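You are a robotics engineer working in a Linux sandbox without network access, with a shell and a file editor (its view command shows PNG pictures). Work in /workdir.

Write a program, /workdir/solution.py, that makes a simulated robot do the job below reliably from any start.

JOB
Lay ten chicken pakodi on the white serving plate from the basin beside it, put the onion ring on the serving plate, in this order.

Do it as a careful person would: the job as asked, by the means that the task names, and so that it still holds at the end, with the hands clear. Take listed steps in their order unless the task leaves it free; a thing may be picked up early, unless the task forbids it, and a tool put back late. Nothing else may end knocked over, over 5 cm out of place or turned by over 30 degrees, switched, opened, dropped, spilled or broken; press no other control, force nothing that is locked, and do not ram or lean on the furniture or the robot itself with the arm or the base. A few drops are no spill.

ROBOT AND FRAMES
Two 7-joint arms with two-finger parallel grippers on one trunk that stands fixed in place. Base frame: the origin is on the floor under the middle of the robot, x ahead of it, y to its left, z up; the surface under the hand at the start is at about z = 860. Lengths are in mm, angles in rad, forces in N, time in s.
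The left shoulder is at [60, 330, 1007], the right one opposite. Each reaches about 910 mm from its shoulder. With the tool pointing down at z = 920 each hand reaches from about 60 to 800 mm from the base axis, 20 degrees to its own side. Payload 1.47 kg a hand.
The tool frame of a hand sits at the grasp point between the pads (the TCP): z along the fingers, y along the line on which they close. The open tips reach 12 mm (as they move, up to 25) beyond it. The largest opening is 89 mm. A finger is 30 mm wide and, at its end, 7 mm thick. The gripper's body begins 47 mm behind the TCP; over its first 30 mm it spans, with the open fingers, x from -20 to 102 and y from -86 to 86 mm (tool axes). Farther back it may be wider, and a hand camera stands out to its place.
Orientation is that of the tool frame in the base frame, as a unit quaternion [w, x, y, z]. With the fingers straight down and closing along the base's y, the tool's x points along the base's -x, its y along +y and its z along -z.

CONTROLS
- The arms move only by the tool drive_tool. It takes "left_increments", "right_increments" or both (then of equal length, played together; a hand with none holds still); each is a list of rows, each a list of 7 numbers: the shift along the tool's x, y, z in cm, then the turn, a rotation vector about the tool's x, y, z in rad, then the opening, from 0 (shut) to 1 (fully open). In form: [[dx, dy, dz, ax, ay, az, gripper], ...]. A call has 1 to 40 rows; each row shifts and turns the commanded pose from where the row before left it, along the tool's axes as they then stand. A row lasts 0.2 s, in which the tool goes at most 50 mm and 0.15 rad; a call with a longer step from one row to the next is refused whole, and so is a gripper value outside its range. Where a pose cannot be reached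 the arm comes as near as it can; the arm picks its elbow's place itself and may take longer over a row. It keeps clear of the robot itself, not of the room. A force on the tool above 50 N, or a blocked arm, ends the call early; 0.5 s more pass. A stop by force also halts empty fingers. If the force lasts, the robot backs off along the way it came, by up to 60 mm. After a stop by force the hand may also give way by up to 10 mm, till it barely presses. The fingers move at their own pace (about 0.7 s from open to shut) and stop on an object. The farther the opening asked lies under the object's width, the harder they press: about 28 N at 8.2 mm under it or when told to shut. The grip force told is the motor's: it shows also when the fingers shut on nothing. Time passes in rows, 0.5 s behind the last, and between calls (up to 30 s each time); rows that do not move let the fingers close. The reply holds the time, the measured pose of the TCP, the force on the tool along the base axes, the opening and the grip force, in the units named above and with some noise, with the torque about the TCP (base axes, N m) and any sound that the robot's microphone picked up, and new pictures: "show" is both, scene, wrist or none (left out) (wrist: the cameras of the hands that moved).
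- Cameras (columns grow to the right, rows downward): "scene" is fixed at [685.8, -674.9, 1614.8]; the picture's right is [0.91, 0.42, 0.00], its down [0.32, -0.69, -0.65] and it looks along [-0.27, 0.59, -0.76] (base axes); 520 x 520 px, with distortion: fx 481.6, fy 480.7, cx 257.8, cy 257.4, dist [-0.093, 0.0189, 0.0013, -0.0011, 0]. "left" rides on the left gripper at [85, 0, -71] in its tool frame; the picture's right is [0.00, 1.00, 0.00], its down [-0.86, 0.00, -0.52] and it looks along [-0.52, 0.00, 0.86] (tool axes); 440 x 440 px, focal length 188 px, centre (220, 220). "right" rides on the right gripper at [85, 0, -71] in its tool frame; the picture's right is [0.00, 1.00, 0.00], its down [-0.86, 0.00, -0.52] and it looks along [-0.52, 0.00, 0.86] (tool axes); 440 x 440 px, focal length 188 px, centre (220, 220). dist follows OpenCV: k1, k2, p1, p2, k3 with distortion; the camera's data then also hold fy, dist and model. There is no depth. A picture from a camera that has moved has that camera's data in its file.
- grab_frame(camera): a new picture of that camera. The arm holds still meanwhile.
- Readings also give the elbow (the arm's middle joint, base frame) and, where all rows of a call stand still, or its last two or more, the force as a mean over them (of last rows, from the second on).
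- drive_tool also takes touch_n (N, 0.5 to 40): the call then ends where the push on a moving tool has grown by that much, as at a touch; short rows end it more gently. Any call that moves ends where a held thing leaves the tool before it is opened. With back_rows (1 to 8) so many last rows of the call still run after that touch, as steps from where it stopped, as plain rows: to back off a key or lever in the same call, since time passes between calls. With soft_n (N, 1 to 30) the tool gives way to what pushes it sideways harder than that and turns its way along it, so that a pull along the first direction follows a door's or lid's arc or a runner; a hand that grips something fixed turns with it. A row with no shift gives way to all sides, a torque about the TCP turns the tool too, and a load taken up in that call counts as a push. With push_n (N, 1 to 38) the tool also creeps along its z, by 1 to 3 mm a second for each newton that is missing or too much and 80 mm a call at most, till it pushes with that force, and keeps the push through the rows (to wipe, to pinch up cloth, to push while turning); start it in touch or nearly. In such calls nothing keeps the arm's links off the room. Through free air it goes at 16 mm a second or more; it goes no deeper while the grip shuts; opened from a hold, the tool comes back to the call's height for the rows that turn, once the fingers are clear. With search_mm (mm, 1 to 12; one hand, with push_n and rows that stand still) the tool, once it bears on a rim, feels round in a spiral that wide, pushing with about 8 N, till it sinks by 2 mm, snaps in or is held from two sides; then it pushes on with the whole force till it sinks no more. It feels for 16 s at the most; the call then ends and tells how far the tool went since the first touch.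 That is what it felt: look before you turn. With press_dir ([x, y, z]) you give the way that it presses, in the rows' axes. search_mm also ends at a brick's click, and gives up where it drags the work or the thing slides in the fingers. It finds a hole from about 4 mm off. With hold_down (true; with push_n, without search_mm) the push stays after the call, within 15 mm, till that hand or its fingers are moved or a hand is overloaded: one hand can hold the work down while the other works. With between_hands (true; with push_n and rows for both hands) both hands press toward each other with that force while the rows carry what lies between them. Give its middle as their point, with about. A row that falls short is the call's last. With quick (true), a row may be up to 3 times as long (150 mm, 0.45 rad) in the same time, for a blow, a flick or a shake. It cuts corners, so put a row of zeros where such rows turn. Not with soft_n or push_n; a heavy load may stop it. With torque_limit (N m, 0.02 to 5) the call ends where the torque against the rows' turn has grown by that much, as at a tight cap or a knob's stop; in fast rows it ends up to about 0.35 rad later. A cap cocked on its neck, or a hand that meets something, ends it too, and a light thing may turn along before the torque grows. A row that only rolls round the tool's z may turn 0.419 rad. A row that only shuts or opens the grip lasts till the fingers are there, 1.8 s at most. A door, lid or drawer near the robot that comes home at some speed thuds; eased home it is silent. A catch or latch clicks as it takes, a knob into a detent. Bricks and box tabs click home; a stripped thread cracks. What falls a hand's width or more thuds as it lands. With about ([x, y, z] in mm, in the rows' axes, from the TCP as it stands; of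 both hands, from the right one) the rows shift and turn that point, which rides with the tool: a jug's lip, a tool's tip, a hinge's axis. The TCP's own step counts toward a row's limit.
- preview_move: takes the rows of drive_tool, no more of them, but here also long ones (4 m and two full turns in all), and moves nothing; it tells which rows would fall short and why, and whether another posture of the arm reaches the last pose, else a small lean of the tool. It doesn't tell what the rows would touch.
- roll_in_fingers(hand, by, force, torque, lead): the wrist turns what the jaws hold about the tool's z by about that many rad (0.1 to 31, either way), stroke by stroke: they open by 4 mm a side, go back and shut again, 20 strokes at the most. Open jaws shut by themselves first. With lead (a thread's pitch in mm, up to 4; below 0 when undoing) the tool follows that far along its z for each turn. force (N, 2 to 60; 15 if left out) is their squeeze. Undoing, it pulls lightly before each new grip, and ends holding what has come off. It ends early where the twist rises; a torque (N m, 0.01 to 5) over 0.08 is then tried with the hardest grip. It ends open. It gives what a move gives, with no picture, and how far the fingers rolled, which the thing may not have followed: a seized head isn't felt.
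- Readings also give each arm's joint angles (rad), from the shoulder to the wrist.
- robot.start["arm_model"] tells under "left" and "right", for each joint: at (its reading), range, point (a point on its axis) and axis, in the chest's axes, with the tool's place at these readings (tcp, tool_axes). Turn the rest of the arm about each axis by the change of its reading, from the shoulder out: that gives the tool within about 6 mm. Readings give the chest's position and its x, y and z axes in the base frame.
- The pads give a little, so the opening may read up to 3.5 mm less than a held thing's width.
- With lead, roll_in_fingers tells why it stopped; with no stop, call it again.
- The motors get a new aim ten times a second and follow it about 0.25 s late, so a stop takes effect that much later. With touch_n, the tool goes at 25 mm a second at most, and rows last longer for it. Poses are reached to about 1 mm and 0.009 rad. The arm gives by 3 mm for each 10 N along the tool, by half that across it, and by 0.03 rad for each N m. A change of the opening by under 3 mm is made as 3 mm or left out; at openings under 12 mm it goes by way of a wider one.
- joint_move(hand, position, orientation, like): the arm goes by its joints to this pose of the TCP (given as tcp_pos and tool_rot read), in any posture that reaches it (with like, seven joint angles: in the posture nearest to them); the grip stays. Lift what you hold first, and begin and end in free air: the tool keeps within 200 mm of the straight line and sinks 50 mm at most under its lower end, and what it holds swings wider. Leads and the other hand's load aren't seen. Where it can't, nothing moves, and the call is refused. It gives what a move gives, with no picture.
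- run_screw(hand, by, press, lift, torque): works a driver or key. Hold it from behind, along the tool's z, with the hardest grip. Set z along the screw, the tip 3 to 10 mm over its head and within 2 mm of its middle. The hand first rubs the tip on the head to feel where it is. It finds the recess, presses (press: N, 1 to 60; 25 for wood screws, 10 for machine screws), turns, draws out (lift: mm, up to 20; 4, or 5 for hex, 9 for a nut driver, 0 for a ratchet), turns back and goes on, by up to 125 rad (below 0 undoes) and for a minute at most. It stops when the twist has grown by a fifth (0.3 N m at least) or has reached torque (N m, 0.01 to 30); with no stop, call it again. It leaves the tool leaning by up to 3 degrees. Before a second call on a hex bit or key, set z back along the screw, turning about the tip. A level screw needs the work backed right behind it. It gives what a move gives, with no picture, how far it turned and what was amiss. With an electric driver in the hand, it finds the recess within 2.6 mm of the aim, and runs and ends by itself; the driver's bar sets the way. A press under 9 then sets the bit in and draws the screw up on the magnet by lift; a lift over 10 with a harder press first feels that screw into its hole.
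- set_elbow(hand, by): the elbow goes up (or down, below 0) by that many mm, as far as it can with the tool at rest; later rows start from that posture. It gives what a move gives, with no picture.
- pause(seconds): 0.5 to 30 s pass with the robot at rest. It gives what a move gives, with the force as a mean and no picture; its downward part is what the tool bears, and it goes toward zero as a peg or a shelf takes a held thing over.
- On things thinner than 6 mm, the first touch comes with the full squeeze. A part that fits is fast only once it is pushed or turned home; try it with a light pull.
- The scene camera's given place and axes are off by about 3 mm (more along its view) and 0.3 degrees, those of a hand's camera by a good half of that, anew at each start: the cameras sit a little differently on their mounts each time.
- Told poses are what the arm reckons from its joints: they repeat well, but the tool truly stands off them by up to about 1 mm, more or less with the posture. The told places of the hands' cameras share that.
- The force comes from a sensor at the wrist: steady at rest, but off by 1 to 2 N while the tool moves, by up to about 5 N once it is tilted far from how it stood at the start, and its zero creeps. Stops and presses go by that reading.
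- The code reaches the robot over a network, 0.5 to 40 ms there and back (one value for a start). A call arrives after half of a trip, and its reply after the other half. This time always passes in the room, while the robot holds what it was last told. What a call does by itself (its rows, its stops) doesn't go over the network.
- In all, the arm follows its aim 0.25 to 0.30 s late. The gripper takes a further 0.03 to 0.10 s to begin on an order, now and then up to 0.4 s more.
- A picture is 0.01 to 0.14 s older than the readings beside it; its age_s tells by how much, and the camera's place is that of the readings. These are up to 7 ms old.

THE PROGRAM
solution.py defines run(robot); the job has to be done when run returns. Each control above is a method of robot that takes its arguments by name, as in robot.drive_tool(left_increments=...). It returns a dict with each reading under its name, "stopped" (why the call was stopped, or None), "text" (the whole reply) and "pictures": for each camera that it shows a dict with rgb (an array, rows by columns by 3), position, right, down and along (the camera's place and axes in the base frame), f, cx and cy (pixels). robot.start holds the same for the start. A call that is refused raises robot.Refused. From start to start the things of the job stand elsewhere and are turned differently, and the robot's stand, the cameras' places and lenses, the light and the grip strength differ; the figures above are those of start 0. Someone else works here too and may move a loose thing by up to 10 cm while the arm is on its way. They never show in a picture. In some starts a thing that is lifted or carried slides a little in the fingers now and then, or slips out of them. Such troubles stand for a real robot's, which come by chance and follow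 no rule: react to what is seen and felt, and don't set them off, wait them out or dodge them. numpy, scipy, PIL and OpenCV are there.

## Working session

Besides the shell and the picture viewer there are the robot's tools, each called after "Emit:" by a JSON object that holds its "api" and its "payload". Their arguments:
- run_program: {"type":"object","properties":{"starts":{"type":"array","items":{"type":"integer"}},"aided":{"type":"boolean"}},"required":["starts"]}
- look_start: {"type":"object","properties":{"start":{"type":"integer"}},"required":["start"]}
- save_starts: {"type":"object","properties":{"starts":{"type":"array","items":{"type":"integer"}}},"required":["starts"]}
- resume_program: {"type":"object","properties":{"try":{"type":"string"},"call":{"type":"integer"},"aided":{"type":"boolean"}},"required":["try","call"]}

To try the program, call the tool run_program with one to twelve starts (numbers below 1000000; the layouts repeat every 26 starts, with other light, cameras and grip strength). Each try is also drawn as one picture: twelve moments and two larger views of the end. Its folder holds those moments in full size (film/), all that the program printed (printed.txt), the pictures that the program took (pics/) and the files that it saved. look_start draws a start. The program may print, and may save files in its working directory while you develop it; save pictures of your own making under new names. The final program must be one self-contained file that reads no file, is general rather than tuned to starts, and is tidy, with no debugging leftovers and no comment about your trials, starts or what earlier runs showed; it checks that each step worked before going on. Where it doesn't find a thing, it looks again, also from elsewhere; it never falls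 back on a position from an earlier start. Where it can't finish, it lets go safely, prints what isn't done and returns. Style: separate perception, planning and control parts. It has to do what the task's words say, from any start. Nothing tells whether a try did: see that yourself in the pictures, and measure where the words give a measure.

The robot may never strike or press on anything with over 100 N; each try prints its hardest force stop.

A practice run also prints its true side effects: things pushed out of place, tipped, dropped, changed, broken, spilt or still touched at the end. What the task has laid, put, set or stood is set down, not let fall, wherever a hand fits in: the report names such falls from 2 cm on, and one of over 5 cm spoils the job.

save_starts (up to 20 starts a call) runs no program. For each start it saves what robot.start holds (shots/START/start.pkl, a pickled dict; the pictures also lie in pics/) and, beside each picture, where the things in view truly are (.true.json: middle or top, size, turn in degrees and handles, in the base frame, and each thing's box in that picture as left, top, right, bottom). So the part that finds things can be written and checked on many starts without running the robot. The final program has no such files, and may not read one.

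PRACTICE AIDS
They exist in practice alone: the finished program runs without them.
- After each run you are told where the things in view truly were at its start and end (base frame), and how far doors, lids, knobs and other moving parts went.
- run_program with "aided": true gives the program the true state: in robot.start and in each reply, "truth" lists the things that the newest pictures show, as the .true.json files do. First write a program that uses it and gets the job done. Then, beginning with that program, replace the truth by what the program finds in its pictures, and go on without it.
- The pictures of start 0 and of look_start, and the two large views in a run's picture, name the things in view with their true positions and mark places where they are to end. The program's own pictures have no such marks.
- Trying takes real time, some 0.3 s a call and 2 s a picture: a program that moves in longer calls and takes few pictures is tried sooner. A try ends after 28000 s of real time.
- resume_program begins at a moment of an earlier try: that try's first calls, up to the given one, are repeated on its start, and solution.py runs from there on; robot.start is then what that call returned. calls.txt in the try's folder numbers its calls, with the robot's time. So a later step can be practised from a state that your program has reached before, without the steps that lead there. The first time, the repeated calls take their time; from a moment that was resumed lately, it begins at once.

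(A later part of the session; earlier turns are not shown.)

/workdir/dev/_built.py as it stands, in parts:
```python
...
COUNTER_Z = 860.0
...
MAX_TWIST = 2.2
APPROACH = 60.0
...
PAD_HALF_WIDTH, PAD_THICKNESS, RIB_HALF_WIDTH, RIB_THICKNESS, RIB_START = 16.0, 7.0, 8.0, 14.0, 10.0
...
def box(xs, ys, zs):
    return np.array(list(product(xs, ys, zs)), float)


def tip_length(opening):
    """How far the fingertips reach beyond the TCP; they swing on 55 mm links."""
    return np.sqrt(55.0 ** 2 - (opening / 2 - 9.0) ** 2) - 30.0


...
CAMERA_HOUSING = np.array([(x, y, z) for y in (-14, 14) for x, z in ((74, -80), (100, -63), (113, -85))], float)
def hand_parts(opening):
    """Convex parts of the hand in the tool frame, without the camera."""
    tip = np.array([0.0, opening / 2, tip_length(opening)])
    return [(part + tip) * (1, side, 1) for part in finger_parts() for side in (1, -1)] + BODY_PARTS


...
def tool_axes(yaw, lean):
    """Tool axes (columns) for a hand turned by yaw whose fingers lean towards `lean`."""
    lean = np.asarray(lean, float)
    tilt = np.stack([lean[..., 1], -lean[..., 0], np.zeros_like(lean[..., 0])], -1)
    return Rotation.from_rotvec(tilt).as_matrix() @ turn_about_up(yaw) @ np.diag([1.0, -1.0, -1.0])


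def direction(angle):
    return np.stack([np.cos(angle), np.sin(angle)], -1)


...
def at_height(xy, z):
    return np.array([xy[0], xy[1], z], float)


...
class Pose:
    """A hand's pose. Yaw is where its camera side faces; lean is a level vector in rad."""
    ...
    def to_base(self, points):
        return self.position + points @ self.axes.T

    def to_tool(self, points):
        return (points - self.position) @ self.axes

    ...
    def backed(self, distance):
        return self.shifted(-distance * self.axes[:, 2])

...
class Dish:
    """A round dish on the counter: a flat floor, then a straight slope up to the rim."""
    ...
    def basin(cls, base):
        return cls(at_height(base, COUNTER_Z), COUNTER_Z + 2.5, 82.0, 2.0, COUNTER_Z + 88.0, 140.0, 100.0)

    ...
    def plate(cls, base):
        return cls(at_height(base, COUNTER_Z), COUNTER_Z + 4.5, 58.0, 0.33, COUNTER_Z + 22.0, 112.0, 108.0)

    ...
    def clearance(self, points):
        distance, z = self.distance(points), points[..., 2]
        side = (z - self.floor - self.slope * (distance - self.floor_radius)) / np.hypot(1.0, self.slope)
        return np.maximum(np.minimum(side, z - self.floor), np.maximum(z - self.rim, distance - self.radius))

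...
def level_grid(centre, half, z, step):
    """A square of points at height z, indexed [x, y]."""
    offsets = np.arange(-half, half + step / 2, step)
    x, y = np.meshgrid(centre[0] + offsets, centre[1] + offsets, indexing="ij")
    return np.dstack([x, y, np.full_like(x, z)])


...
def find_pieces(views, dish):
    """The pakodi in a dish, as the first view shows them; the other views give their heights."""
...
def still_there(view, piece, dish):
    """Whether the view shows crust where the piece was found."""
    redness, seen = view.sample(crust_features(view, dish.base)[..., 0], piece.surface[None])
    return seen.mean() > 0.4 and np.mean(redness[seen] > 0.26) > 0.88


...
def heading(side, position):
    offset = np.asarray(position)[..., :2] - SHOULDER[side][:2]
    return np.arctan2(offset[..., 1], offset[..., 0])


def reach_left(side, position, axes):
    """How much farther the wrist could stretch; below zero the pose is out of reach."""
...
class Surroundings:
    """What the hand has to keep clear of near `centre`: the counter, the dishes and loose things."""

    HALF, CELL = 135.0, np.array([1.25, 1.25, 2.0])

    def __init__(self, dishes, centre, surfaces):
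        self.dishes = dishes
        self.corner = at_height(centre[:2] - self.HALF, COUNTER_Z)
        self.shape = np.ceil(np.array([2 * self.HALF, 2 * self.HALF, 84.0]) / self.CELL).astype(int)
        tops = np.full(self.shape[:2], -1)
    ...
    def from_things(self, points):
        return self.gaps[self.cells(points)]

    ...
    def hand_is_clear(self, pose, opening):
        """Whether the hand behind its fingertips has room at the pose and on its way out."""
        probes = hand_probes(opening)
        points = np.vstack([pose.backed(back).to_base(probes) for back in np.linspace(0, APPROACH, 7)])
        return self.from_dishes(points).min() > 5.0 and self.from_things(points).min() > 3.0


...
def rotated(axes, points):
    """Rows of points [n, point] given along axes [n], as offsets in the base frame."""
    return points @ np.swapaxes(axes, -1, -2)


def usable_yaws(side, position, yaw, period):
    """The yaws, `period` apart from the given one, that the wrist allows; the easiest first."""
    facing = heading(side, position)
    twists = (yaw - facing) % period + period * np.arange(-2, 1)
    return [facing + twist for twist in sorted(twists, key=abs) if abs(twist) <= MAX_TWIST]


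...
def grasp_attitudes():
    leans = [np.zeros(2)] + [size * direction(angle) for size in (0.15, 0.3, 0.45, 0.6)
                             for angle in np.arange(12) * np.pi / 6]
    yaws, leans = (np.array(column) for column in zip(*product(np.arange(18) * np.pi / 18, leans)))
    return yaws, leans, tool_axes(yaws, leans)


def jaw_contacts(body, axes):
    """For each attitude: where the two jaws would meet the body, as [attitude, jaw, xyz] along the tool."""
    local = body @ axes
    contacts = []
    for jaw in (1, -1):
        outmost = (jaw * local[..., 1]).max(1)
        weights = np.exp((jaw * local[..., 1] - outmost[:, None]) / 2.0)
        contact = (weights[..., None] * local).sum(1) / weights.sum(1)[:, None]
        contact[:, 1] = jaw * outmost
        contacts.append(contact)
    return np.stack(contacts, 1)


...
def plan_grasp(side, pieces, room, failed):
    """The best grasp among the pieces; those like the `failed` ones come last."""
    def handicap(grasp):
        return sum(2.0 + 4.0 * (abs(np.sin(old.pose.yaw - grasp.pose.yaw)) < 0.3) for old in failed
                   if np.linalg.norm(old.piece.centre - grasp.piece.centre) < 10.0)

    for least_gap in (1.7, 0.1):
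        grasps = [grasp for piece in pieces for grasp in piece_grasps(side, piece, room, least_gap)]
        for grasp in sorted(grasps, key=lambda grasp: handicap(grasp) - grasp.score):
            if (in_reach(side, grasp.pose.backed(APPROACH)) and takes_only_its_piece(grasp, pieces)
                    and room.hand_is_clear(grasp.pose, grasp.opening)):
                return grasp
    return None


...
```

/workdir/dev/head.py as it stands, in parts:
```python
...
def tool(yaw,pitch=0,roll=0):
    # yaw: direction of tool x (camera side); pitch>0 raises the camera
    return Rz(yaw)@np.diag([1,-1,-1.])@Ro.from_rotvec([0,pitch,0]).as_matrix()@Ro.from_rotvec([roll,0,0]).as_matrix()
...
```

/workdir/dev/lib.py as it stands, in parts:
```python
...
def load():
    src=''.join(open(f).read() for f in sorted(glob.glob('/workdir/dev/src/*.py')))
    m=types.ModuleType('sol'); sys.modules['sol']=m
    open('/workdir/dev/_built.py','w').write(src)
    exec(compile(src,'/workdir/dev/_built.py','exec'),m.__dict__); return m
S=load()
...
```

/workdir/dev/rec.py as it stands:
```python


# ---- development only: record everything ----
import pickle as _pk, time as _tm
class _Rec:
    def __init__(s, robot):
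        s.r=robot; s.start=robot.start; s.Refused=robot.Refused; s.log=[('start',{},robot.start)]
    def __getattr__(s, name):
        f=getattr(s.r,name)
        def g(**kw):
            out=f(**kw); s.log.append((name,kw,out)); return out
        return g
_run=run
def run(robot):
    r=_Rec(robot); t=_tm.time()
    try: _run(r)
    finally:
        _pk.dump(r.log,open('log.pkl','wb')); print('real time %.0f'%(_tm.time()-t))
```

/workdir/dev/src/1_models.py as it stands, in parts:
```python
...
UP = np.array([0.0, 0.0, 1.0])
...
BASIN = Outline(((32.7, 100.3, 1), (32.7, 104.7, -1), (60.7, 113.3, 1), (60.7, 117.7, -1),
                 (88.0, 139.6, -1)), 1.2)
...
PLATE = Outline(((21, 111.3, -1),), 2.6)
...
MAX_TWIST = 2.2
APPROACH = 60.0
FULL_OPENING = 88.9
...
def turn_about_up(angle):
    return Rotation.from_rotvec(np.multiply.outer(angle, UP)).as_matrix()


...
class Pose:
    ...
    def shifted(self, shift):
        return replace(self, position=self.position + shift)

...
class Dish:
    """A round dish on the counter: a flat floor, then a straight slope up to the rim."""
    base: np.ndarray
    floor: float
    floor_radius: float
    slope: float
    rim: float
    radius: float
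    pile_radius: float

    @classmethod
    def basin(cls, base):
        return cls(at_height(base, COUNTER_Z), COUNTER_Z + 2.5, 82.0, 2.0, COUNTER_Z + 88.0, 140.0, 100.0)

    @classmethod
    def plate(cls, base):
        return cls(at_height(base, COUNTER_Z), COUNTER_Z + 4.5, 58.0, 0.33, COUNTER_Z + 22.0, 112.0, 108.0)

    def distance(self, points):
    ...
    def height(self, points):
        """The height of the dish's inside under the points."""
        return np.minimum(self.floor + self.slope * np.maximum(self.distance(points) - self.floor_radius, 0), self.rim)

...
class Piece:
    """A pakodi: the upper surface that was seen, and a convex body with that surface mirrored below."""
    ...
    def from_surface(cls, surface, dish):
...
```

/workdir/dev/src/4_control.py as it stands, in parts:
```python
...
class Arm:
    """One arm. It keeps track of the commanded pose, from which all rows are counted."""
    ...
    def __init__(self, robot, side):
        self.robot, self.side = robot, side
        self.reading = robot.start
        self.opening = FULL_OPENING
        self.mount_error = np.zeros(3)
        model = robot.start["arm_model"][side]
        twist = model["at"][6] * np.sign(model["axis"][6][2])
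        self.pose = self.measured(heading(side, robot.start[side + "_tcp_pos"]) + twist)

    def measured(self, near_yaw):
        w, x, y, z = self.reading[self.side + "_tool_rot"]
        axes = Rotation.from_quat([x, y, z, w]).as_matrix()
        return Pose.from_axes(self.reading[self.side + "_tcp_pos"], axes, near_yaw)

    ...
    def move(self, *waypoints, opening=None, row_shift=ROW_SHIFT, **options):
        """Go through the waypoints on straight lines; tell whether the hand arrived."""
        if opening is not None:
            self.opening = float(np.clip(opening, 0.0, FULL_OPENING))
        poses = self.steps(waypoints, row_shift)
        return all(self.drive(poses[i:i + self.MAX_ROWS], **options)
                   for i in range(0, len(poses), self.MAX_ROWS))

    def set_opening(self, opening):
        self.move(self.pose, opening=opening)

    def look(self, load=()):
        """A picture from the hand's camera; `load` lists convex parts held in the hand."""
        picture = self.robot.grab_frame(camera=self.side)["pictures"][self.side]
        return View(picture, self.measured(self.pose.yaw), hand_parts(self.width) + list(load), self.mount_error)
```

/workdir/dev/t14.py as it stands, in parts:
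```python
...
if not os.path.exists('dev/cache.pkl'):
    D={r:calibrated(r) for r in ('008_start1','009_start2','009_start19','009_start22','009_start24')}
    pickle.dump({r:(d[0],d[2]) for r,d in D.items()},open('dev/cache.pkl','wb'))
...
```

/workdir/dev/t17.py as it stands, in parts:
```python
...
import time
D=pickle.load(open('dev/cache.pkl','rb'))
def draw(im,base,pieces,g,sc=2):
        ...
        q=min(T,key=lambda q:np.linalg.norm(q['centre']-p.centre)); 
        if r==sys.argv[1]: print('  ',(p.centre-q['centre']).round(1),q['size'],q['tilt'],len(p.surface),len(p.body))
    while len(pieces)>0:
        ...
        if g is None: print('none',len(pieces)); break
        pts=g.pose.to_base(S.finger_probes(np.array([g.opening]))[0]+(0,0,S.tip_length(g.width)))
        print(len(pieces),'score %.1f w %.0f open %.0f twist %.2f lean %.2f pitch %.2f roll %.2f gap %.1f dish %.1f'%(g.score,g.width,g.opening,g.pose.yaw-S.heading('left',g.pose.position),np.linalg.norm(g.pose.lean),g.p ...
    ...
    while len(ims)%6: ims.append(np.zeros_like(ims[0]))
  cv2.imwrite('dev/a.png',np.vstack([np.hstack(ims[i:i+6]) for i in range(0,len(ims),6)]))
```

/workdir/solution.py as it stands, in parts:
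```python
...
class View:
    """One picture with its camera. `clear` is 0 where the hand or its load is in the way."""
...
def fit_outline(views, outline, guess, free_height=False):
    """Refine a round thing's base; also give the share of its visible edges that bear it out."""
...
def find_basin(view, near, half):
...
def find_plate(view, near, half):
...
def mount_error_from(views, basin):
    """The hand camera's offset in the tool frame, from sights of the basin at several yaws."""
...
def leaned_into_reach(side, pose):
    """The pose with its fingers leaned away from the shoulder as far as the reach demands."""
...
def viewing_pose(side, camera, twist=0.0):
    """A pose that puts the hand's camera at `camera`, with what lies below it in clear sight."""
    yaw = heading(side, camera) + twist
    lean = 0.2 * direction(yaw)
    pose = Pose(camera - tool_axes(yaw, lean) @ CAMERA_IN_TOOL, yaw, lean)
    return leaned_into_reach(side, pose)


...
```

```bash
cd /workdir && cat > dev/t18.py <<'EOF'
import sys; sys.path.insert(0,'dev')
from lib import *
from t17 import draw
from itertools import product
D=pickle.load(open('dev/cache.pkl','rb'))
V,b=D['009_start19']; basin=S.Dish.basin(b); plate=S.Dish.plate(b+(20,280,0))
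pieces=S.find_pieces(V[3:7],basin); room=S.Surroundings([basin,plate],b,[p.surface for p in pieces])
im=np.zeros((800,800,3),np.uint8); draw(im,b,[],None,3.6)
g=S.level_grid(b,111,872.,1/3.6)[::-1,::-1][:800,:800]
f=room.from_things(g); a=cv2.applyColorMap(np.clip(f*20,0,255).astype(np.uint8),cv2.COLORMAP_TURBO)
a[basin.clearance(g)<0]//=2
for i,p in enumerate(pieces):
    c=(int(400+(b[1]-p.centre[1])*3.6),int(400+(b[0]-p.centre[0])*3.6)); cv2.putText(a,str(i),c,0,0.7,(255,255,255),2)
    h=cv2.convexHull(np.rint(np.stack([400+(b[1]-p.surface[:,1])*3.6,400+(b[0]-p.surface[:,0])*3.6],-1)).astype(np.int32)); cv2.polylines(a,[h],True,(255,255,255),1)
    yaws,leans,axes=S.grasp_attitudes(); c=S.jaw_contacts(p.body,axes[::49]); w=c[:,0,1]-c[:,1,1]
    print(i,w.round(0),(abs(c[:,0,0]-c[:,1,0])/w).round(1))
cv2.rectangle(a,(10,10),(10+115,10+25),(255,255,255),-1)
cv2.imwrite('dev/a.png',a)
EOF
python dev/t18.py
```

```text
0 [33. 35. 36. 36. 34. 34. 33. 31. 29. 27. 26. 26. 26. 26. 28. 29. 30. 32.] [0.3 0.2 0.1 0.  0.  0.1 0.2 0.3 0.4 0.3 0.3 0.2 0.2 0.1 0.2 0.2 0.3 0.3]
1 [47. 46. 45. 43. 41. 40. 41. 42. 42. 43. 44. 44. 44. 47. 49. 49. 49. 48.] [0.1 0.2 0.2 0.2 0.2 0.1 0.1 0.1 0.1 0.1 0.1 0.2 0.3 0.2 0.1 0.  0.1 0.1]
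2 [31. 33. 35. 37. 37. 36. 38. 40. 41. 41. 41. 41. 39. 36. 34. 31. 29. 30.] [0.3 0.2 0.2 0.1 0.  0.1 0.2 0.2 0.2 0.1 0.  0.2 0.3 0.4 0.5 0.5 0.1 0.3]
3 [33. 32. 31. 28. 26. 25. 27. 28. 28. 29. 32. 34. 35. 35. 35. 34. 34. 34.] [0.1 0.2 0.3 0.4 0.3 0.1 0.3 0.3 0.3 0.2 0.2 0.1 0.  0.  0.  0.  0.  0. ]
4 [42. 40. 39. 38. 39. 43. 47. 53. 59. 64. 67. 68. 67. 64. 60. 56. 50. 45.] [0.3 0.2 0.1 0.  0.3 0.5 0.6 0.6 0.5 0.3 0.2 0.  0.1 0.2 0.3 0.5 0.6 0.5]
5 [38. 35. 33. 32. 30. 31. 35. 40. 46. 50. 54. 56. 57. 56. 54. 50. 46. 41.] [0.4 0.4 0.3 0.3 0.1 0.5 0.9 0.7 0.6 0.4 0.3 0.1 0.  0.2 0.3 0.4 0.5 0.5]
6 [29. 29. 34. 37. 40. 42. 43. 43. 43. 41. 39. 36. 32. 28. 28. 30. 30. 29.] [0.4 0.6 0.6 0.4 0.3 0.2 0.1 0.  0.2 0.3 0.5 0.6 0.7 0.4 0.  0.1 0.  0.1]
7 [50. 48. 46. 47. 47. 45. 46. 47. 49. 48. 48. 45. 42. 41. 43. 46. 49. 50.] [0.  0.2 0.1 0.  0.  0.1 0.2 0.2 0.1 0.1 0.2 0.4 0.4 0.1 0.3 0.3 0.2 0.1]
8 [47. 47. 46. 44. 43. 41. 42. 41. 41. 43. 44. 47. 51. 53. 55. 54. 52. 49.] [0.  0.  0.1 0.2 0.2 0.2 0.1 0.1 0.  0.2 0.3 0.4 0.3 0.2 0.  0.1 0.3 0.2]
9 [37. 34. 32. 29. 30. 34. 40. 44. 48. 50. 52. 51. 49. 47. 46. 45. 43. 40.] [0.6 0.6 0.5 0.2 0.6 0.7 0.6 0.5 0.3 0.2 0.  0.1 0.1 0.1 0.2 0.2 0.3 0.4]
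10 [48. 50. 52. 56. 59. 60. 59. 57. 54. 52. 50. 47. 46. 44. 42. 42. 43. 45.] [0.2 0.2 0.3 0.3 0.2 0.  0.1 0.2 0.3 0.3 0.2 0.1 0.1 0.2 0.2 0.  0.2 0.3]
11 [36. 33. 30. 27. 27. 27. 28. 30. 33. 35. 37. 40. 41. 42. 41. 42. 41. 39.] [0.4 0.5 0.4 0.2 0.  0.1 0.3 0.3 0.3 0.4 0.3 0.2 0.2 0.1 0.  0.1 0.2 0.3]
```

View /workdir/dev/a.png

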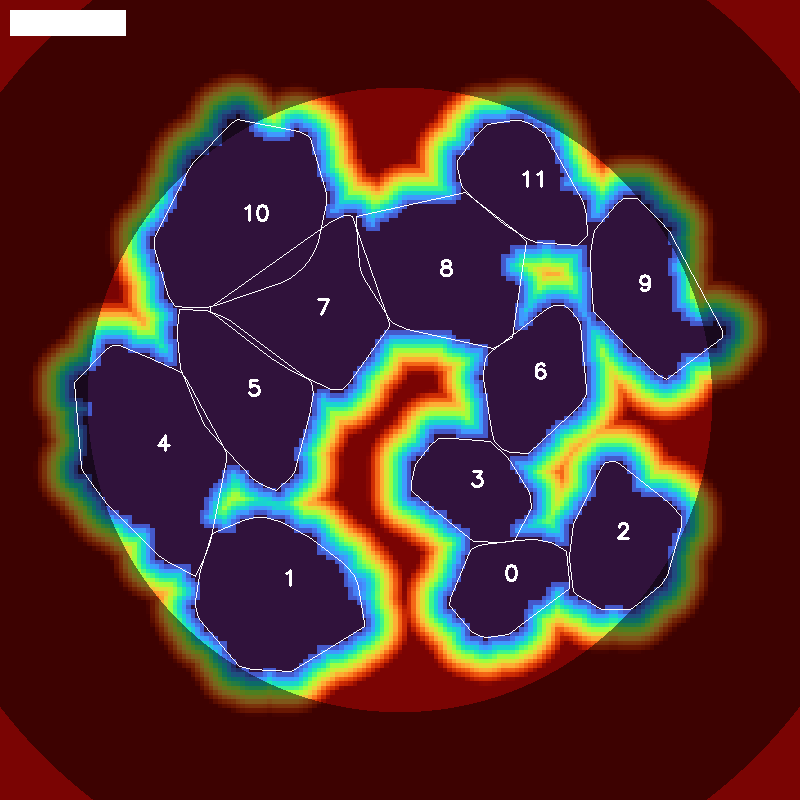

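```bash
cd /workdir && cat > dev/src/3b_grasp.py <<'EOF'
class Surroundings:
    """What the hand has to keep clear of near `centre`: the counter, the dishes and loose things."""

    HALF, CELL = 135.0, np.array([1.25, 1.25, 2.0], np.float32)

    def __init__(self, dishes, centre, surfaces):
        self.dishes = dishes
        self.corner = at_height(centre[:2] - self.HALF, COUNTER_Z).astype(np.float32)
        self.shape = np.ceil(np.array([2 * self.HALF, 2 * self.HALF, 84.0]) / self.CELL).astype(np.int32)
        tops = np.full(self.shape[:2], -1)
        for surface in surfaces:
            x, y, z = self.cells(surface)
            np.maximum.at(tops, (x, y), z)
        solid = np.arange(self.shape[2]) <= ndimage.grey_closing(tops, 3)[..., None]
        self.gaps = np.full(self.shape, 99.0, np.float32)
        if solid.any():
            outside, inside = (ndimage.distance_transform_edt(part, self.CELL) for part in (~solid, solid))
            self.gaps[:] = np.where(solid, 1.0 - inside, outside)

    def cells(self, points):
        cells = ((points - self.corner) / self.CELL + 0.5).astype(np.int32)
        return tuple(np.clip(cells[..., i], 0, self.shape[i] - 1) for i in range(3))

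    def from_things(self, points):
        """The distance from the loose things; below zero, how deep inside one."""
        return self.gaps[self.cells(points)]

    def from_dishes(self, points):
        return np.minimum.reduce([points[..., 2] - COUNTER_Z] + [dish.clearance(points) for dish in self.dishes])

    def hand_is_clear(self, pose, opening):
        """Whether the hand behind its fingertips has room at the pose and on its way out."""
        probes = hand_probes(hand_parts(opening) + [CAMERA_HOUSING], 4)
        points = np.vstack([pose.backed(back).to_base(probes) for back in np.linspace(0, APPROACH, 7)])
        return self.from_dishes(points).min() > 5.0 and self.from_things(points).min() > 3.0


def hand_probes(parts, count):
    """Points along the edges of the hand's parts, behind the fingers' thin ends."""
    shares = np.linspace(0, 1, count)[:, None, None, None]
    points = np.vstack([(part[:, None] * shares + part * (1 - shares)).reshape(-1, 3) for part in parts])
    return np.unique(points[points[:, 2] < -15.0].round(), axis=0)


def finger_probes(jaw):
    """Points on the thin end of the finger on side `jaw` (1 or -1), from the middle of its pad's tip."""
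    return (1, jaw, 1) * np.vstack([
        box(np.linspace(-PAD_HALF_WIDTH, PAD_HALF_WIDTH, 6), (0, PAD_THICKNESS), (0,)),
        box((-PAD_HALF_WIDTH, PAD_HALF_WIDTH), (0, PAD_THICKNESS), (-15,)),
        box((-RIB_HALF_WIDTH, RIB_HALF_WIDTH), (RIB_THICKNESS,), (-RIB_START, -22)),
        box((0,), (0,), (-15,))])


def rotated(axes, points):
    """Rows of points [n, point] given along axes [n], as offsets in the base frame."""
    return (points @ np.swapaxes(axes, -1, -2)).astype(np.float32)


def usable_yaws(side, position, yaw, period):
    """The yaws, `period` apart from the given one, that the wrist allows; the easiest first."""
    facing = heading(side, position)
    twists = (yaw - facing) % period + period * np.arange(-2, 1)
    return [facing + twist for twist in sorted(twists, key=abs) if abs(twist) <= MAX_TWIST]


def can_approach(side, position, axes):
    return np.minimum(reach_left(side, position, axes), reach_left(side, position - APPROACH * axes[..., 2], axes)) > 0


@dataclass(frozen=True)
class Grasp:
    piece: Piece
    pose: Pose
    opening: float
    width: float
    score: float

    @property
    def load(self):
        """The piece's body in the tool frame, once the jaws have centred it."""
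        body = self.pose.to_tool(self.piece.centre + self.piece.body)
        return body - (0, (body[:, 1].max() + body[:, 1].min()) / 2, 0)


def grasp_attitudes(side, centre, room):
    """The yaws, leans and tool axes with which the hand's body could get down to `centre`."""
    leans = [np.zeros(2)] + [size * direction(angle) for size, count in ((0.13, 6), (0.26, 12), (0.4, 12), (0.55, 12))
                             for angle in heading(side, centre) + np.arange(count) * 2 * np.pi / count]
    yaws, leans = (np.array(column) for column in zip(*product(np.arange(24) * np.pi / 24, leans)))
    axes = tool_axes(yaws, leans)
    positions = centre - 17.0 * axes[..., 2]
    body = positions[:, None] + rotated(axes, hand_probes(hand_parts(45.0), 1))
    keep = (abs(axes[:, 2, 1]) < 0.36) & can_approach(side, positions, axes) & (room.from_dishes(body).min(1) > 0)
    return yaws[keep], leans[keep], axes[keep]


def jaw_contacts(body, axes):
    """For each attitude: where the two jaws would meet the body, as [attitude, jaw, xyz] along the tool."""
    local = body @ axes
    contacts = []
    for jaw in (1, -1):
        outmost = (jaw * local[..., 1]).max(1)
        weights = np.exp((jaw * local[..., 1] - outmost[:, None]) / 2.0)
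        contact = (weights[..., None] * local).sum(1) / weights.sum(1)[:, None]
        contact[:, 1] = jaw * outmost
        contacts.append(contact)
    return np.stack(contacts, 1)


def fit_finger(room, centre, axes, touching, jaw):
    """For pad tips that would just touch the piece: the best gap to leave, and its worth."""
    gaps = np.array([0.5, 2.5, 4.0, 6.0, 9.0])
    at_piece = centre.astype(np.float32) + rotated(axes, touching[:, None] + finger_probes(jaw))
    worths = []
    for gap in gaps:
        points = at_piece + (jaw * gap * axes[:, None, :, 1]).astype(np.float32)
        things, dishes = room.from_things(points).min(1), room.from_dishes(points).min(1)
        worth = 0.5 * np.minimum(things, 5.0) + 0.9 * np.minimum(things, 2.0) + 0.4 * np.minimum(dishes, 4.0)
        worths.append(np.where((things > -2.5) & (dishes > 1.5), worth - 0.08 * gap, -np.inf))
    return gaps[np.argmax(worths, 0)], np.max(worths, 0)


def piece_grasps(side, piece, room):
    """The best grasps whose fingers fit round the piece. The rest of the hand is only roughly checked."""
    yaws, leans, axes = grasp_attitudes(side, piece.centre, room)
    contacts = jaw_contacts(piece.body, axes)
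    widths = contacts[:, 0, 1] - contacts[:, 1, 1]
    skews = abs(contacts[:, 0, 0] - contacts[:, 1, 0]) / widths
    costs = 7 * skews + 3 * abs(axes[:, 2, 0]) + 6 * abs(axes[:, 2, 1]) + 0.08 * widths + len(piece.surface) / 700
    options = np.array(list(product(np.flatnonzero((widths < 62) & (skews < 0.5)),
                                    (-13, -9, -4.5, 0, 4.5, 9, 13), (2.0, 4.5, 7.0, 10.0)))).reshape(-1, 3)
    index, slides, depths = options[:, 0].astype(int), options[:, 1], options[:, 2]
    off_pad = abs(contacts[index, :, 0] - slides[:, None]).max(1)
    scores = (0.5 * np.minimum(depths, 9.0) + 0.4 * np.minimum(depths, 5.0) - costs[index]
              - 0.1 * abs(slides) - 0.1 * off_pad - 0.4 * np.maximum(off_pad - 13.0, 0.0))
    pads = contacts[index, :, 1]
    for i, jaw in enumerate((1, -1)):
        alive = np.isfinite(scores) & (off_pad < 20.0)
        touching = np.column_stack([slides, pads[:, i], depths])[alive]
        gaps, worths = fit_finger(room, piece.centre, axes[index[alive]], touching, jaw)
        pads[alive, i] += jaw * gaps
        scores[alive] += worths
        scores[~alive] = -np.inf
    for i in np.argsort(-scores)[:min(40, np.isfinite(scores).sum())]:
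        attitude = index[i]
        position = piece.centre + axes[attitude] @ (slides[i], pads[i].mean(), depths[i] - tip_length(widths[attitude]))
        for yaw in usable_yaws(side, position, yaws[attitude], np.pi):
            yield Grasp(piece, Pose(position, yaw, leans[attitude]), pads[i, 0] - pads[i, 1], widths[attitude], scores[i])


def neighbour_cost(grasp, pieces):
    """A cost for other pieces that the closing jaws would sweep or pinch."""
    cost = 0.0
    for piece in pieces:
        if piece is not grasp.piece and np.linalg.norm(piece.centre - grasp.piece.centre) < 75.0:
            x, y, z = grasp.pose.to_tool(piece.surface).T
            y = y[(abs(x) < PAD_HALF_WIDTH) & (abs(y) < grasp.opening / 2) & (z < tip_length(grasp.width))]
            if len(y):
                cost += 0.04 * np.sum(abs(y) > grasp.width / 2 - 2.0) + 0.5 * max(np.ptp(y) + 8.0 - grasp.width, 0.0)
    return cost


def plan_grasp(side, pieces, room, failed):
    """The best grasp among the pieces; those like the `failed` ones come last."""
    def rank(grasp):
        handicap = sum(2.0 + 4.0 * (abs(np.sin(old.pose.yaw - grasp.pose.yaw)) < 0.3) for old in failed
                       if np.linalg.norm(old.piece.centre - grasp.piece.centre) < 10.0)
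        return handicap + neighbour_cost(grasp, pieces) - grasp.score

    grasps = [grasp for piece in pieces for grasp in piece_grasps(side, piece, room)]
    for grasp in sorted(grasps, key=rank):
        if can_approach(side, grasp.pose.position, grasp.pose.axes) and room.hand_is_clear(grasp.pose, grasp.opening):
            return grasp
    return None


EOF
python - <<'EOF'
p='/workdir/dev/t17.py'; s=open(p).read()
s=s.replace("pts=g.pose.to_base(S.finger_probes(np.array([g.opening]))[0]+(0,0,S.tip_length(g.width)))","pts=g.pose.to_base(np.vstack([S.finger_probes(j)+(0,j*g.opening/2,S.tip_length(g.width)) for j in (1,-1)]))")
s=s.replace("        if r==sys.argv[1]: print","        if 0: print")
open(p,'w').write(s)
EOF
python dev/t17.py 009_start19 008_start1
```

```text
009_start19 12 0.8236703872680664
12 score 6.7 w 34 open 42 twist 0.30 lean 0.00 pitch 0.00 roll 0.00 gap -0.2 dish 3.9 [-4.  1. -7.] t 0.4 2.0
11 score 7.7 w 27 open 35 twist -0.58 lean 0.13 pitch 0.01 roll 0.13 gap 3.5 dish 2.5 [ 4.  1. -4.] t 0.4 1.7
10 score 6.5 w 36 open 46 twist 1.41 lean 0.00 pitch 0.00 roll 0.00 gap 4.5 dish 1.6 [-9.  2. -5.] t 0.3 1.5
9 score 9.3 w 30 open 40 twist 0.19 lean 0.00 pitch 0.00 roll 0.00 gap 3.5 dish 4.4 [13.  1. -7.] t 0.4 1.5
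8 score 6.7 w 48 open 63 twist -0.79 lean 0.00 pitch 0.00 roll 0.00 gap 4.0 dish 8.0 [ -0.   1. -10.] t 0.3 1.3
7 score 1.7 w 39 open 45 twist 1.16 lean 0.40 pitch -0.16 roll -0.36 gap 4.5 dish 2.1 [ 0.  1. -2.] t 0.3 1.2
6 score -1.8 w 43 open 44 twist -0.52 lean 0.13 pitch 0.00 roll -0.13 gap -0.8 dish 2.1 [13. -2. -7.] t 0.3 1.0
5 score 2.9 w 51 open 57 twist -0.72 lean 0.00 pitch 0.00 roll 0.00 gap 3.5 dish 1.9 [13. -1. -7.] t 0.3 0.9
4 score -1.9 w 57 open 60 twist 0.83 lean 0.55 pitch 0.51 roll -0.12 gap 1.8 dish 1.6 [-5. -1. -2.] t 0.3 0.8
3 score 11.2 w 40 open 50 twist -0.57 lean 0.00 pitch 0.00 roll 0.00 gap 5.2 dish 5.2 [ -0.  -2. -10.] t 0.3 0.7
2 score 9.9 w 57 open 67 twist -0.86 lean 0.00 pitch 0.00 roll 0.00 gap 4.5 dish 4.3 [ -0.  -0. -10.] t 0.3 0.5
1 score -8.5 w 60 open 64 twist -1.40 lean 0.40 pitch -0.24 roll 0.30 gap 2.5 dish 1.6 [-5. -1. -2.] t 0.3 0.3
008_start1 12 0.6423757076263428
12 score 5.4 w 34 open 40 twist 0.26 lean 0.13 pitch 0.13 roll 0.03 gap 1.2 dish 4.6 [-9.  2. -5.] t 0.3 0.9
11 score 6.0 w 24 open 31 twist -0.24 lean 0.13 pitch 0.09 roll 0.09 gap 1.2 dish 2.0 [ 4.  4. -5.] t 0.4 0.9
10 score 5.9 w 37 open 47 twist 1.48 lean 0.13 pitch 0.01 roll 0.13 gap 4.4 dish 2.2 [-13.   0.  -7.] t 0.3 0.8
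9 score 0.9 w 46 open 55 twist -0.72 lean 0.55 pitch 0.51 roll -0.10 gap 1.2 dish 5.4 [ 0.  4. -5.] t 0.3 0.8
8 score 9.6 w 28 open 40 twist -0.00 lean 0.26 pitch 0.26 roll -0.00 gap 5.3 dish 2.8 [-0.  0. -4.] t 0.4 0.8
7 score -1.0 w 42 open 43 twist -0.55 lean 0.00 pitch 0.00 roll 0.00 gap -0.2 dish 3.6 [-13.  -1.  -7.] t 0.3 0.6
6 score -5.5 w 53 open 65 twist -0.23 lean 0.26 pitch 0.08 roll -0.25 gap -1.4 dish 2.5 [ 5.  4. -2.] t 0.3 0.6
5 score 7.4 w 46 open 56 twist 1.49 lean 0.13 pitch 0.01 roll 0.13 gap 5.2 dish 4.0 [ 5. -3. -7.] t 0.3 0.6
4 score -0.9 w 59 open 62 twist 1.32 lean 0.26 pitch 0.18 roll 0.18 gap -0.2 dish 2.7 [ 5. -1. -5.] t 0.3 0.5
none 3
```

View /workdir/dev/a.png

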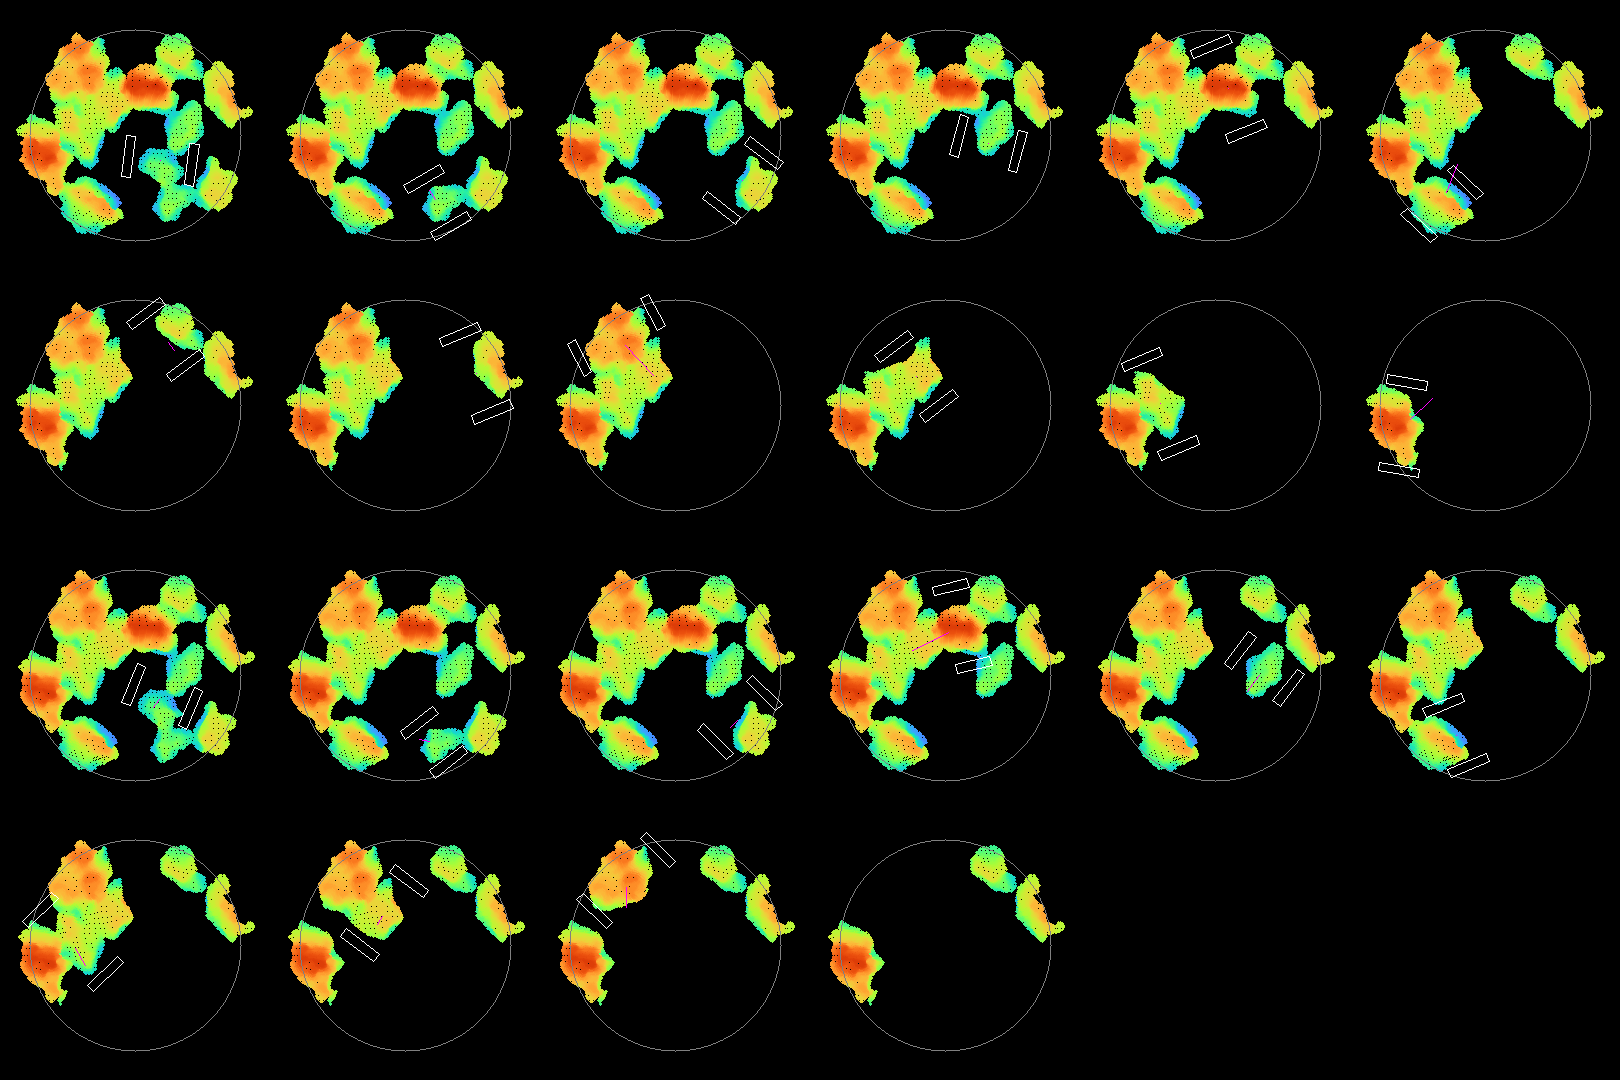

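```bash
cd /workdir && cat > dev/src/3c_place.py <<'EOF'
def outmost_points(body):
    """The body's outmost points in directions spread all round."""
    spread = [(*np.cos(rise) * direction(angle), np.sin(rise))
              for rise, count in ((-1.57, 1), (-1.2, 6), (-0.7, 10), (0.0, 24), (0.6, 6))
              for angle in np.arange(count) * 2 * np.pi / count]
    return body[np.unique((body @ np.array(spread).T).argmax(0))]


def plan_placement(side, grasp, opening, dish, room, spot_cost, tilt_cost):
    """The pose at which the held thing, or else a finger, first touches a free part of the dish."""
    middle = (grasp.load.max(0) + grasp.load.min(0)) / 2
    load = outmost_points((grasp.load - middle) @ grasp.pose.axes.T) @ grasp.pose.axes
    fingers = np.vstack([finger_probes(jaw) + (0, jaw * opening / 2, tip_length(grasp.width)) for jaw in (1, -1)])
    probes = np.vstack([load, fingers - middle])
    spots = level_grid(dish.base, dish.pile_radius, dish.floor + 8.0, 5.0).reshape(-1, 3)
    spots = spots[(dish.distance(spots) < dish.lay_radius) & (room.from_things(spots) > 10.0)]
    facing = heading(side, dish.base)
    options = np.array(list(product(range(len(spots)), facing + np.linspace(-2.0, 2.0, 21)))).reshape(-1, 2)
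    spots, yaws = spots[options[:, 0].astype(int)], options[:, 1]
    outward = (spots - dish.base)[:, :2] / np.maximum(dish.distance(spots), 1.0)[:, None]
    on_slope = np.clip((dish.distance(spots) - dish.floor_radius) / 28.0 + 0.5, 0.0, 1.0)
    ideal = (turn_about_up(yaws - grasp.pose.yaw)[:, :2, :2] @ grasp.pose.lean
             + (min(dish.slope, 0.33) * on_slope)[:, None] * outward)
    found = []
    for share, stretch in ((1.0, 0.0), (0.5, 0.0), (0.7, 0.2), (0.0, 0.15)):
        leans = share * ideal + stretch * direction(facing)
        axes = tool_axes(yaws, leans)
        points = spots[:, None] + rotated(axes, probes)
        needed = dish.height(points) - points[..., 2]
        rise = needed.max(1)
        points[..., 2] += rise[:, None]
        positions = spots + np.outer(rise, UP) - axes @ middle
        gaps = room.from_things(points).min(1)
        fall = rise - needed[:, :len(load)].max(1)
        overhang = dish.distance(points[:, :len(load)]).max(1) - dish.pile_radius
        costs = (spot_cost(spots) + tilt_cost * np.linalg.norm(leans - ideal, axis=1) + 0.4 * fall
                 - 0.8 * np.minimum(gaps, 5.0) - 2.0 * np.minimum(gaps, 2.5) + 0.25 * np.maximum(overhang + 14.0, 0.0)
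                 + 0.25 * abs(yaws - facing) + 8.0 * np.maximum(np.linalg.norm(leans, axis=1) - 0.45, 0.0))
        fits = ((gaps > 0.5) & (fall < 10.0) & (overhang < -4.0)
                & can_approach(side, positions + 20 * UP, axes) & (reach_left(side, positions, axes) > 0))
        found += [(costs[i], Pose(positions[i], yaws[i], leans[i]))
                  for i in np.flatnonzero(fits)[np.argsort(costs[fits])][:300]]
    for _, pose in sorted(found, key=lambda entry: entry[0]):
        if room.hand_is_clear(pose, opening):
            return pose
    return None


def ring_spot(side, plate):
    """The place on the plate that is kept free for the ring: towards the arm that brings it."""
    return at_height(plate.base[:2] - 42.0 * direction(heading(side, plate.base)), plate.floor)


def pakodi_spot_cost(kept_free):
    """Fill the plate from the side opposite the place that is kept free."""
    def cost(spots):
        distance = np.linalg.norm(spots[:, :2] - kept_free[:2], axis=1)
        return -0.06 * distance + 0.4 * np.maximum(58.0 - distance, 0.0)
    return cost


EOF
python - <<'EOF'
p='/workdir/dev/src/1_models.py'; s=open(p).read()
s=s.replace("    pile_radius: float\n","    pile_radius: float\n    lay_radius: float\n").replace("140.0, 100.0)","140.0, 100.0, 55.0)").replace("112.0, 108.0)","112.0, 108.0, 80.0)")
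open(p,'w').write(s)
EOF
cat > dev/t19.py <<'EOF'
import sys; sys.path.insert(0,'dev')
from lib import *
from t17 import draw
import time
from dataclasses import replace
D=pickle.load(open('dev/cache.pkl','rb'))
ims=[]
for r,off in (('009_start19',(22,285,0)),('008_start1',(28,279,0))):
    V,b=D[r]; basin=S.Dish.basin(b); plate=S.Dish.plate(b+off)
    pieces=S.find_pieces(V[3:7],basin); on=[]
    for n in range(10):
        room=S.Surroundings([basin,plate],b,[p.surface for p in pieces])
        g=S.plan_grasp('left',pieces,room,[])
        if g is None or g.score<3:
            p=min(pieces,key=lambda p:len(p.surface)); d=(b-p.centre)*(1,1,0); pieces.remove(p)
            p=S.Piece(p.surface+d,p.centre+d,p.body); g=S.plan_grasp('left',[p],S.Surroundings([basin,plate],b,[p.surface]),[])
        pieces=[p for p in pieces if p is not g.piece]
        t=time.time(); room=S.Surroundings([basin,plate],plate.base,[p.surface for p in on])
        op=g.width+7
        P=S.plan_placement('left',g,op,plate,room,S.pakodi_spot_cost(S.ring_spot('left',plate)),8.0)
        surf=P.to_base(g.pose.to_tool(g.piece.surface)); on.append(S.Piece.from_surface(surf,plate))
        print(n,(P.position-plate.base).round(),round(P.yaw,2),P.lean.round(2),g.pose.lean.round(2),'t %.1f'%(time.time()-t))
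        im=np.zeros((320,320,3),np.uint8); draw(im,plate.base,on,replace(g,pose=P,opening=op),1.3); cv2.circle(im,(160,160),int(112*1.3),(255,255,255),1); ims.append(im)
cv2.imwrite('dev/a.png',np.vstack([np.hstack(ims[i:i+5]) for i in (5,15)]))
EOF
python dev/t19.py
```

```text
0 [77. 16. 43.] 0.11 [0.32 0.07] [0. 0.] t 0.5
1 [ 60. -32.  42.] 0.71 [ 0.39 -0.23] [-0.11 -0.07] t 0.8
2 [48. 62. 48.] 0.11 [0.18 0.28] [0. 0.] t 0.9
3 [ 26. -60.  38.] 0.11 [ 0.18 -0.27] [0. 0.] t 0.8
4 [-1. 67. 44.] 0.31 [0.01 0.33] [0. 0.] t 0.7
5 [ -1. -73.  40.] 0.11 [-0.01 -0.33] [0. 0.] t 0.8
6 [ 35. -13.  35.] 0.11 [0. 0.] [0. 0.] t 0.6
7 [-34. -64.  41.] -0.09 [-0.14 -0.3 ] [0. 0.] t 0.6
8 [-45.  53.  43.] 0.31 [-0.21  0.25] [0. 0.] t 0.6
9 [17. 28. 36.] 1.51 [0. 0.] [0. 0.] t 0.6
0 [ 77. -19.  46.] -0.41 [ 0.42 -0.16] [ 0.1  -0.08] t 0.6
1 [60. 33. 40.] -0.21 [0.37 0.02] [-0.02 -0.13] t 0.9
2 [ 60. -61.  47.] -1.21 [ 0.12 -0.28] [ 0.1  -0.09] t 0.8
3 [ 17. -65.  41.] 0.39 [ 0.21 -0.24] [ 0.11 -0.07] t 0.8
4 [35. 54. 48.] -1.21 [ 0.39 -0.22] [-0.04 -0.55] t 0.7
5 [-27. -66.  42.] -0.21 [ 0.16 -0.37] [ 0.21 -0.16] t 0.7
6 [31. -6. 37.] -0.21 [ 0.03 -0.13] [ 0.11 -0.07] t 0.7
7 [-12.  73.  45.] 0.19 [0.03 0.21] [ 0.11 -0.07] t 0.6
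8 [-55. -44.  44.] -0.41 [-0.27 -0.36] [ 0.11 -0.07] t 0.5
9 [-54.  39.  39.] -1.81 [-0.22  0.24] [0. 0.] t 0.5
```

View /workdir/dev/a.png

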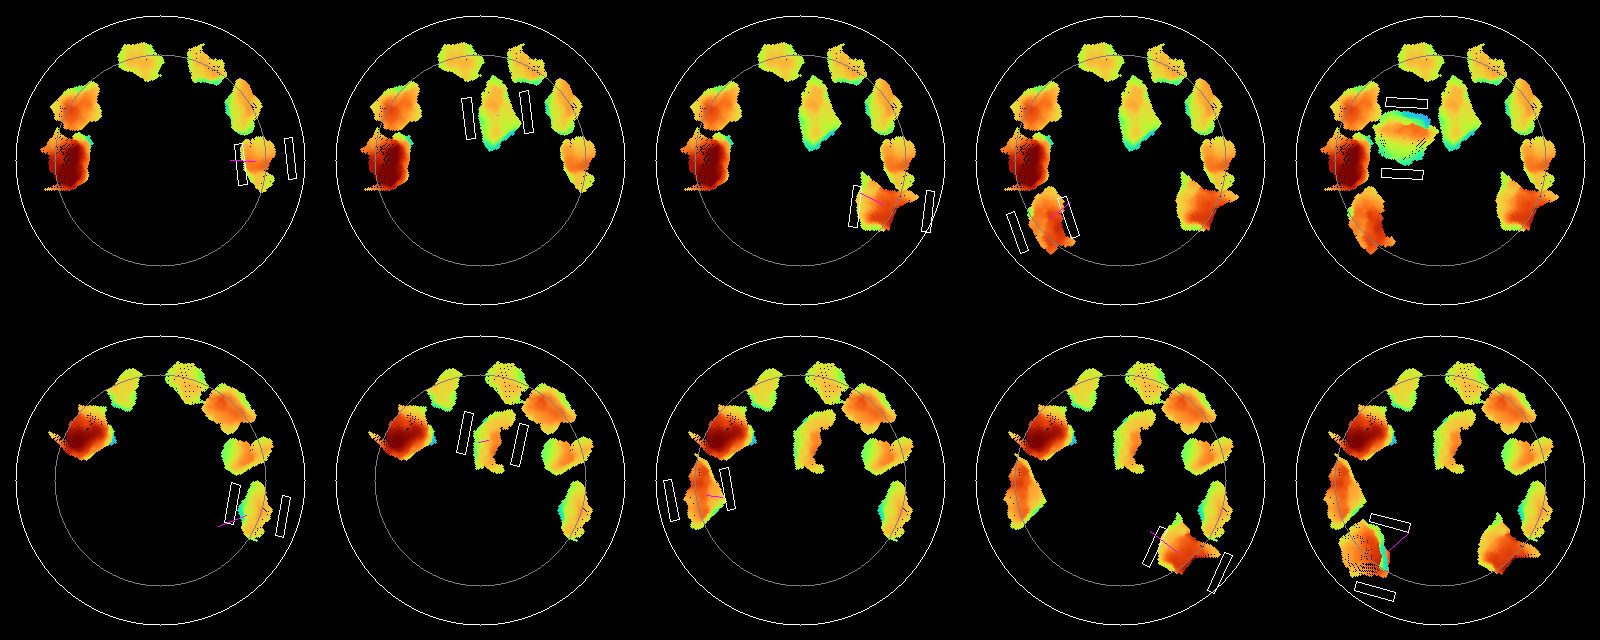

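```bash
cd /workdir && python - <<'EOF'
p='/workdir/dev/src/3c_place.py'; s=open(p).read()
s=s.replace("0.25 * np.maximum(overhang + 14.0, 0.0)","0.25 * np.maximum(overhang + 20.0, 0.0)")
open(p,'w').write(s)
p='/workdir/dev/src/4_control.py'; s=open(p).read()
s=s.replace('''    def look(self, load=()):
        """A picture from the hand's camera; `load` lists convex parts held in the hand."""
        picture = self.robot.grab_frame(camera=self.side)["pictures"][self.side]
        return View(picture, self.measured(self.pose.yaw), hand_parts(self.width) + list(load), self.mount_error)
''','''    def travel(self, goal, opening=None):
        """Go to `goal` over the top of the dishes."""
        above = [leaned_into_reach(self.side, replace(pose, position=at_height(pose.position, TRAVEL_Z)))
                 if pose.position[2] < TRAVEL_Z else pose for pose in (self.pose, goal)]
        return self.move(*above, goal, opening=opening)

    def look(self):
        picture = self.robot.grab_frame(camera=self.side)["pictures"][self.side]
        parts = hand_parts(self.width) + ([] if self.load is None else [self.load])
        return View(picture, self.measured(self.pose.yaw), parts, self.mount_error)
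''').replace("        self.mount_error = np.zeros(3)\n","        self.mount_error = np.zeros(3)\n        self.load = None\n")
open(p,'w').write(s)
EOF
sed -i 's/^APPROACH = 60.0/APPROACH, TRAVEL_Z = 60.0, COUNTER_Z + 145.0/' dev/src/1_models.py
cat > dev/job1.py <<'EOF'
def survey(arm,dish,outline,maker,n):
    h=heading('left',dish.base); views=[]
    for a,r in ((0,0),(2.1,40),(-2.1,40),(0,40))[:n]:
        pose=viewing_pose('left',at_height(dish.base[:2]+r*direction(h+a),1066))
        (arm.move if views else arm.travel)(pose,opening=FULL_OPENING)
        views.append(arm.look())
        if len(views)==1:
            b=(find_basin if outline is BASIN else find_plate)(views[0],dish.base,130); dish=maker(b)
    b,s=fit_outline(views,outline,dish.base); dish=maker(b)
    pieces=find_pieces(views,dish); print('  survey',b.round(1),round(s,2),len(pieces))
    return dish,pieces
def run(robot):
    L=Arm(robot,'left'); R=Arm(robot,'right')
    scene=View(robot.start['pictures']['scene'])
    b=find_basin(scene,(560,50),520); p=find_plate(scene,b,460)
    R.move(replace(R.pose,position=np.array([290,-380,1150.])))
    sights=[]
    for tw in (-1.4,1.4,0):
        L.move(viewing_pose('left',at_height(b,1090),tw)); v=L.look(); b=find_basin(v,b,130,(-4,0,4)); sights.append((v,b))
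    L.mount_error=mount_error_from(sights); print('mount',L.mount_error)
    basin=Dish.basin(b); plate,served=survey(L,Dish.plate(p),PLATE,Dish.plate,3)
    failed=[]
    for n in range(9):
        basin,pieces=survey(L,basin,BASIN,Dish.basin,4)
        g=plan_grasp('left',pieces,Surroundings([basin,plate],basin.base,[q.surface for q in pieces]),failed)
        if g is None: break
        print(n,'grasp',(g.piece.centre-basin.base).round(),'score %.1f w %.1f open %.1f'%(g.score,g.width,g.opening),g.pose.lean.round(2))
        ok=L.travel(g.pose.backed(APPROACH),opening=g.opening); print('  hover',ok,L.width,still_there(L.look(),g.piece,basin))
        ok=L.move(g.pose.backed(28),touch_n=3) and L.move(g.pose,row_shift=2.5,touch_n=3)
        print('  down',ok,L.reading['stopped'],g.pose.to_tool(L.measured(0).position).round(1),L.reading['left_force'])
        if g.pose.to_tool(L.measured(0).position)[2]<-5:
            failed.append(g); L.move(g.pose.backed(APPROACH)); continue
        L.set_opening(0); print('  grip',L.width,L.grip_force,L.reading['left_force'])
        ok=L.move(g.pose.backed(APPROACH),row_shift=12); print('  lift',ok,L.width,L.reading['stopped'],L.reading['left_force'])
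        if L.width<8: failed.append(g); continue
        L.load=g.load; op=L.width+9
        P=plan_placement('left',g,op,plate,Surroundings([basin,plate],plate.base,[q.surface for q in served]),pakodi_spot_cost(ring_spot('left',plate)),8.0)
        ok=L.travel(P.shifted(50*UP)); v=L.look(); print('  carried',ok,L.width,L.reading['stopped'],fit_outline([v],PLATE,plate.base))
        ok=L.move(P.shifted(12*UP),row_shift=4,touch_n=1.5) and L.move(P.shifted(-12*UP),row_shift=1,touch_n=1.5)
        print('  lowered',ok,L.reading['stopped'],(L.measured(0).position-P.position).round(1),L.reading['left_force'])
        L.set_opening(op); L.load=None; print('  released',L.width,L.grip_force,L.reading['left_force'])
        L.move(L.pose.backed(APPROACH),row_shift=15)
        plate,served=survey(L,plate,PLATE,Dish.plate,3)
EOF
cat dev/src/*.py dev/job1.py dev/rec.py > solution.py
```

```text
(no output)
```

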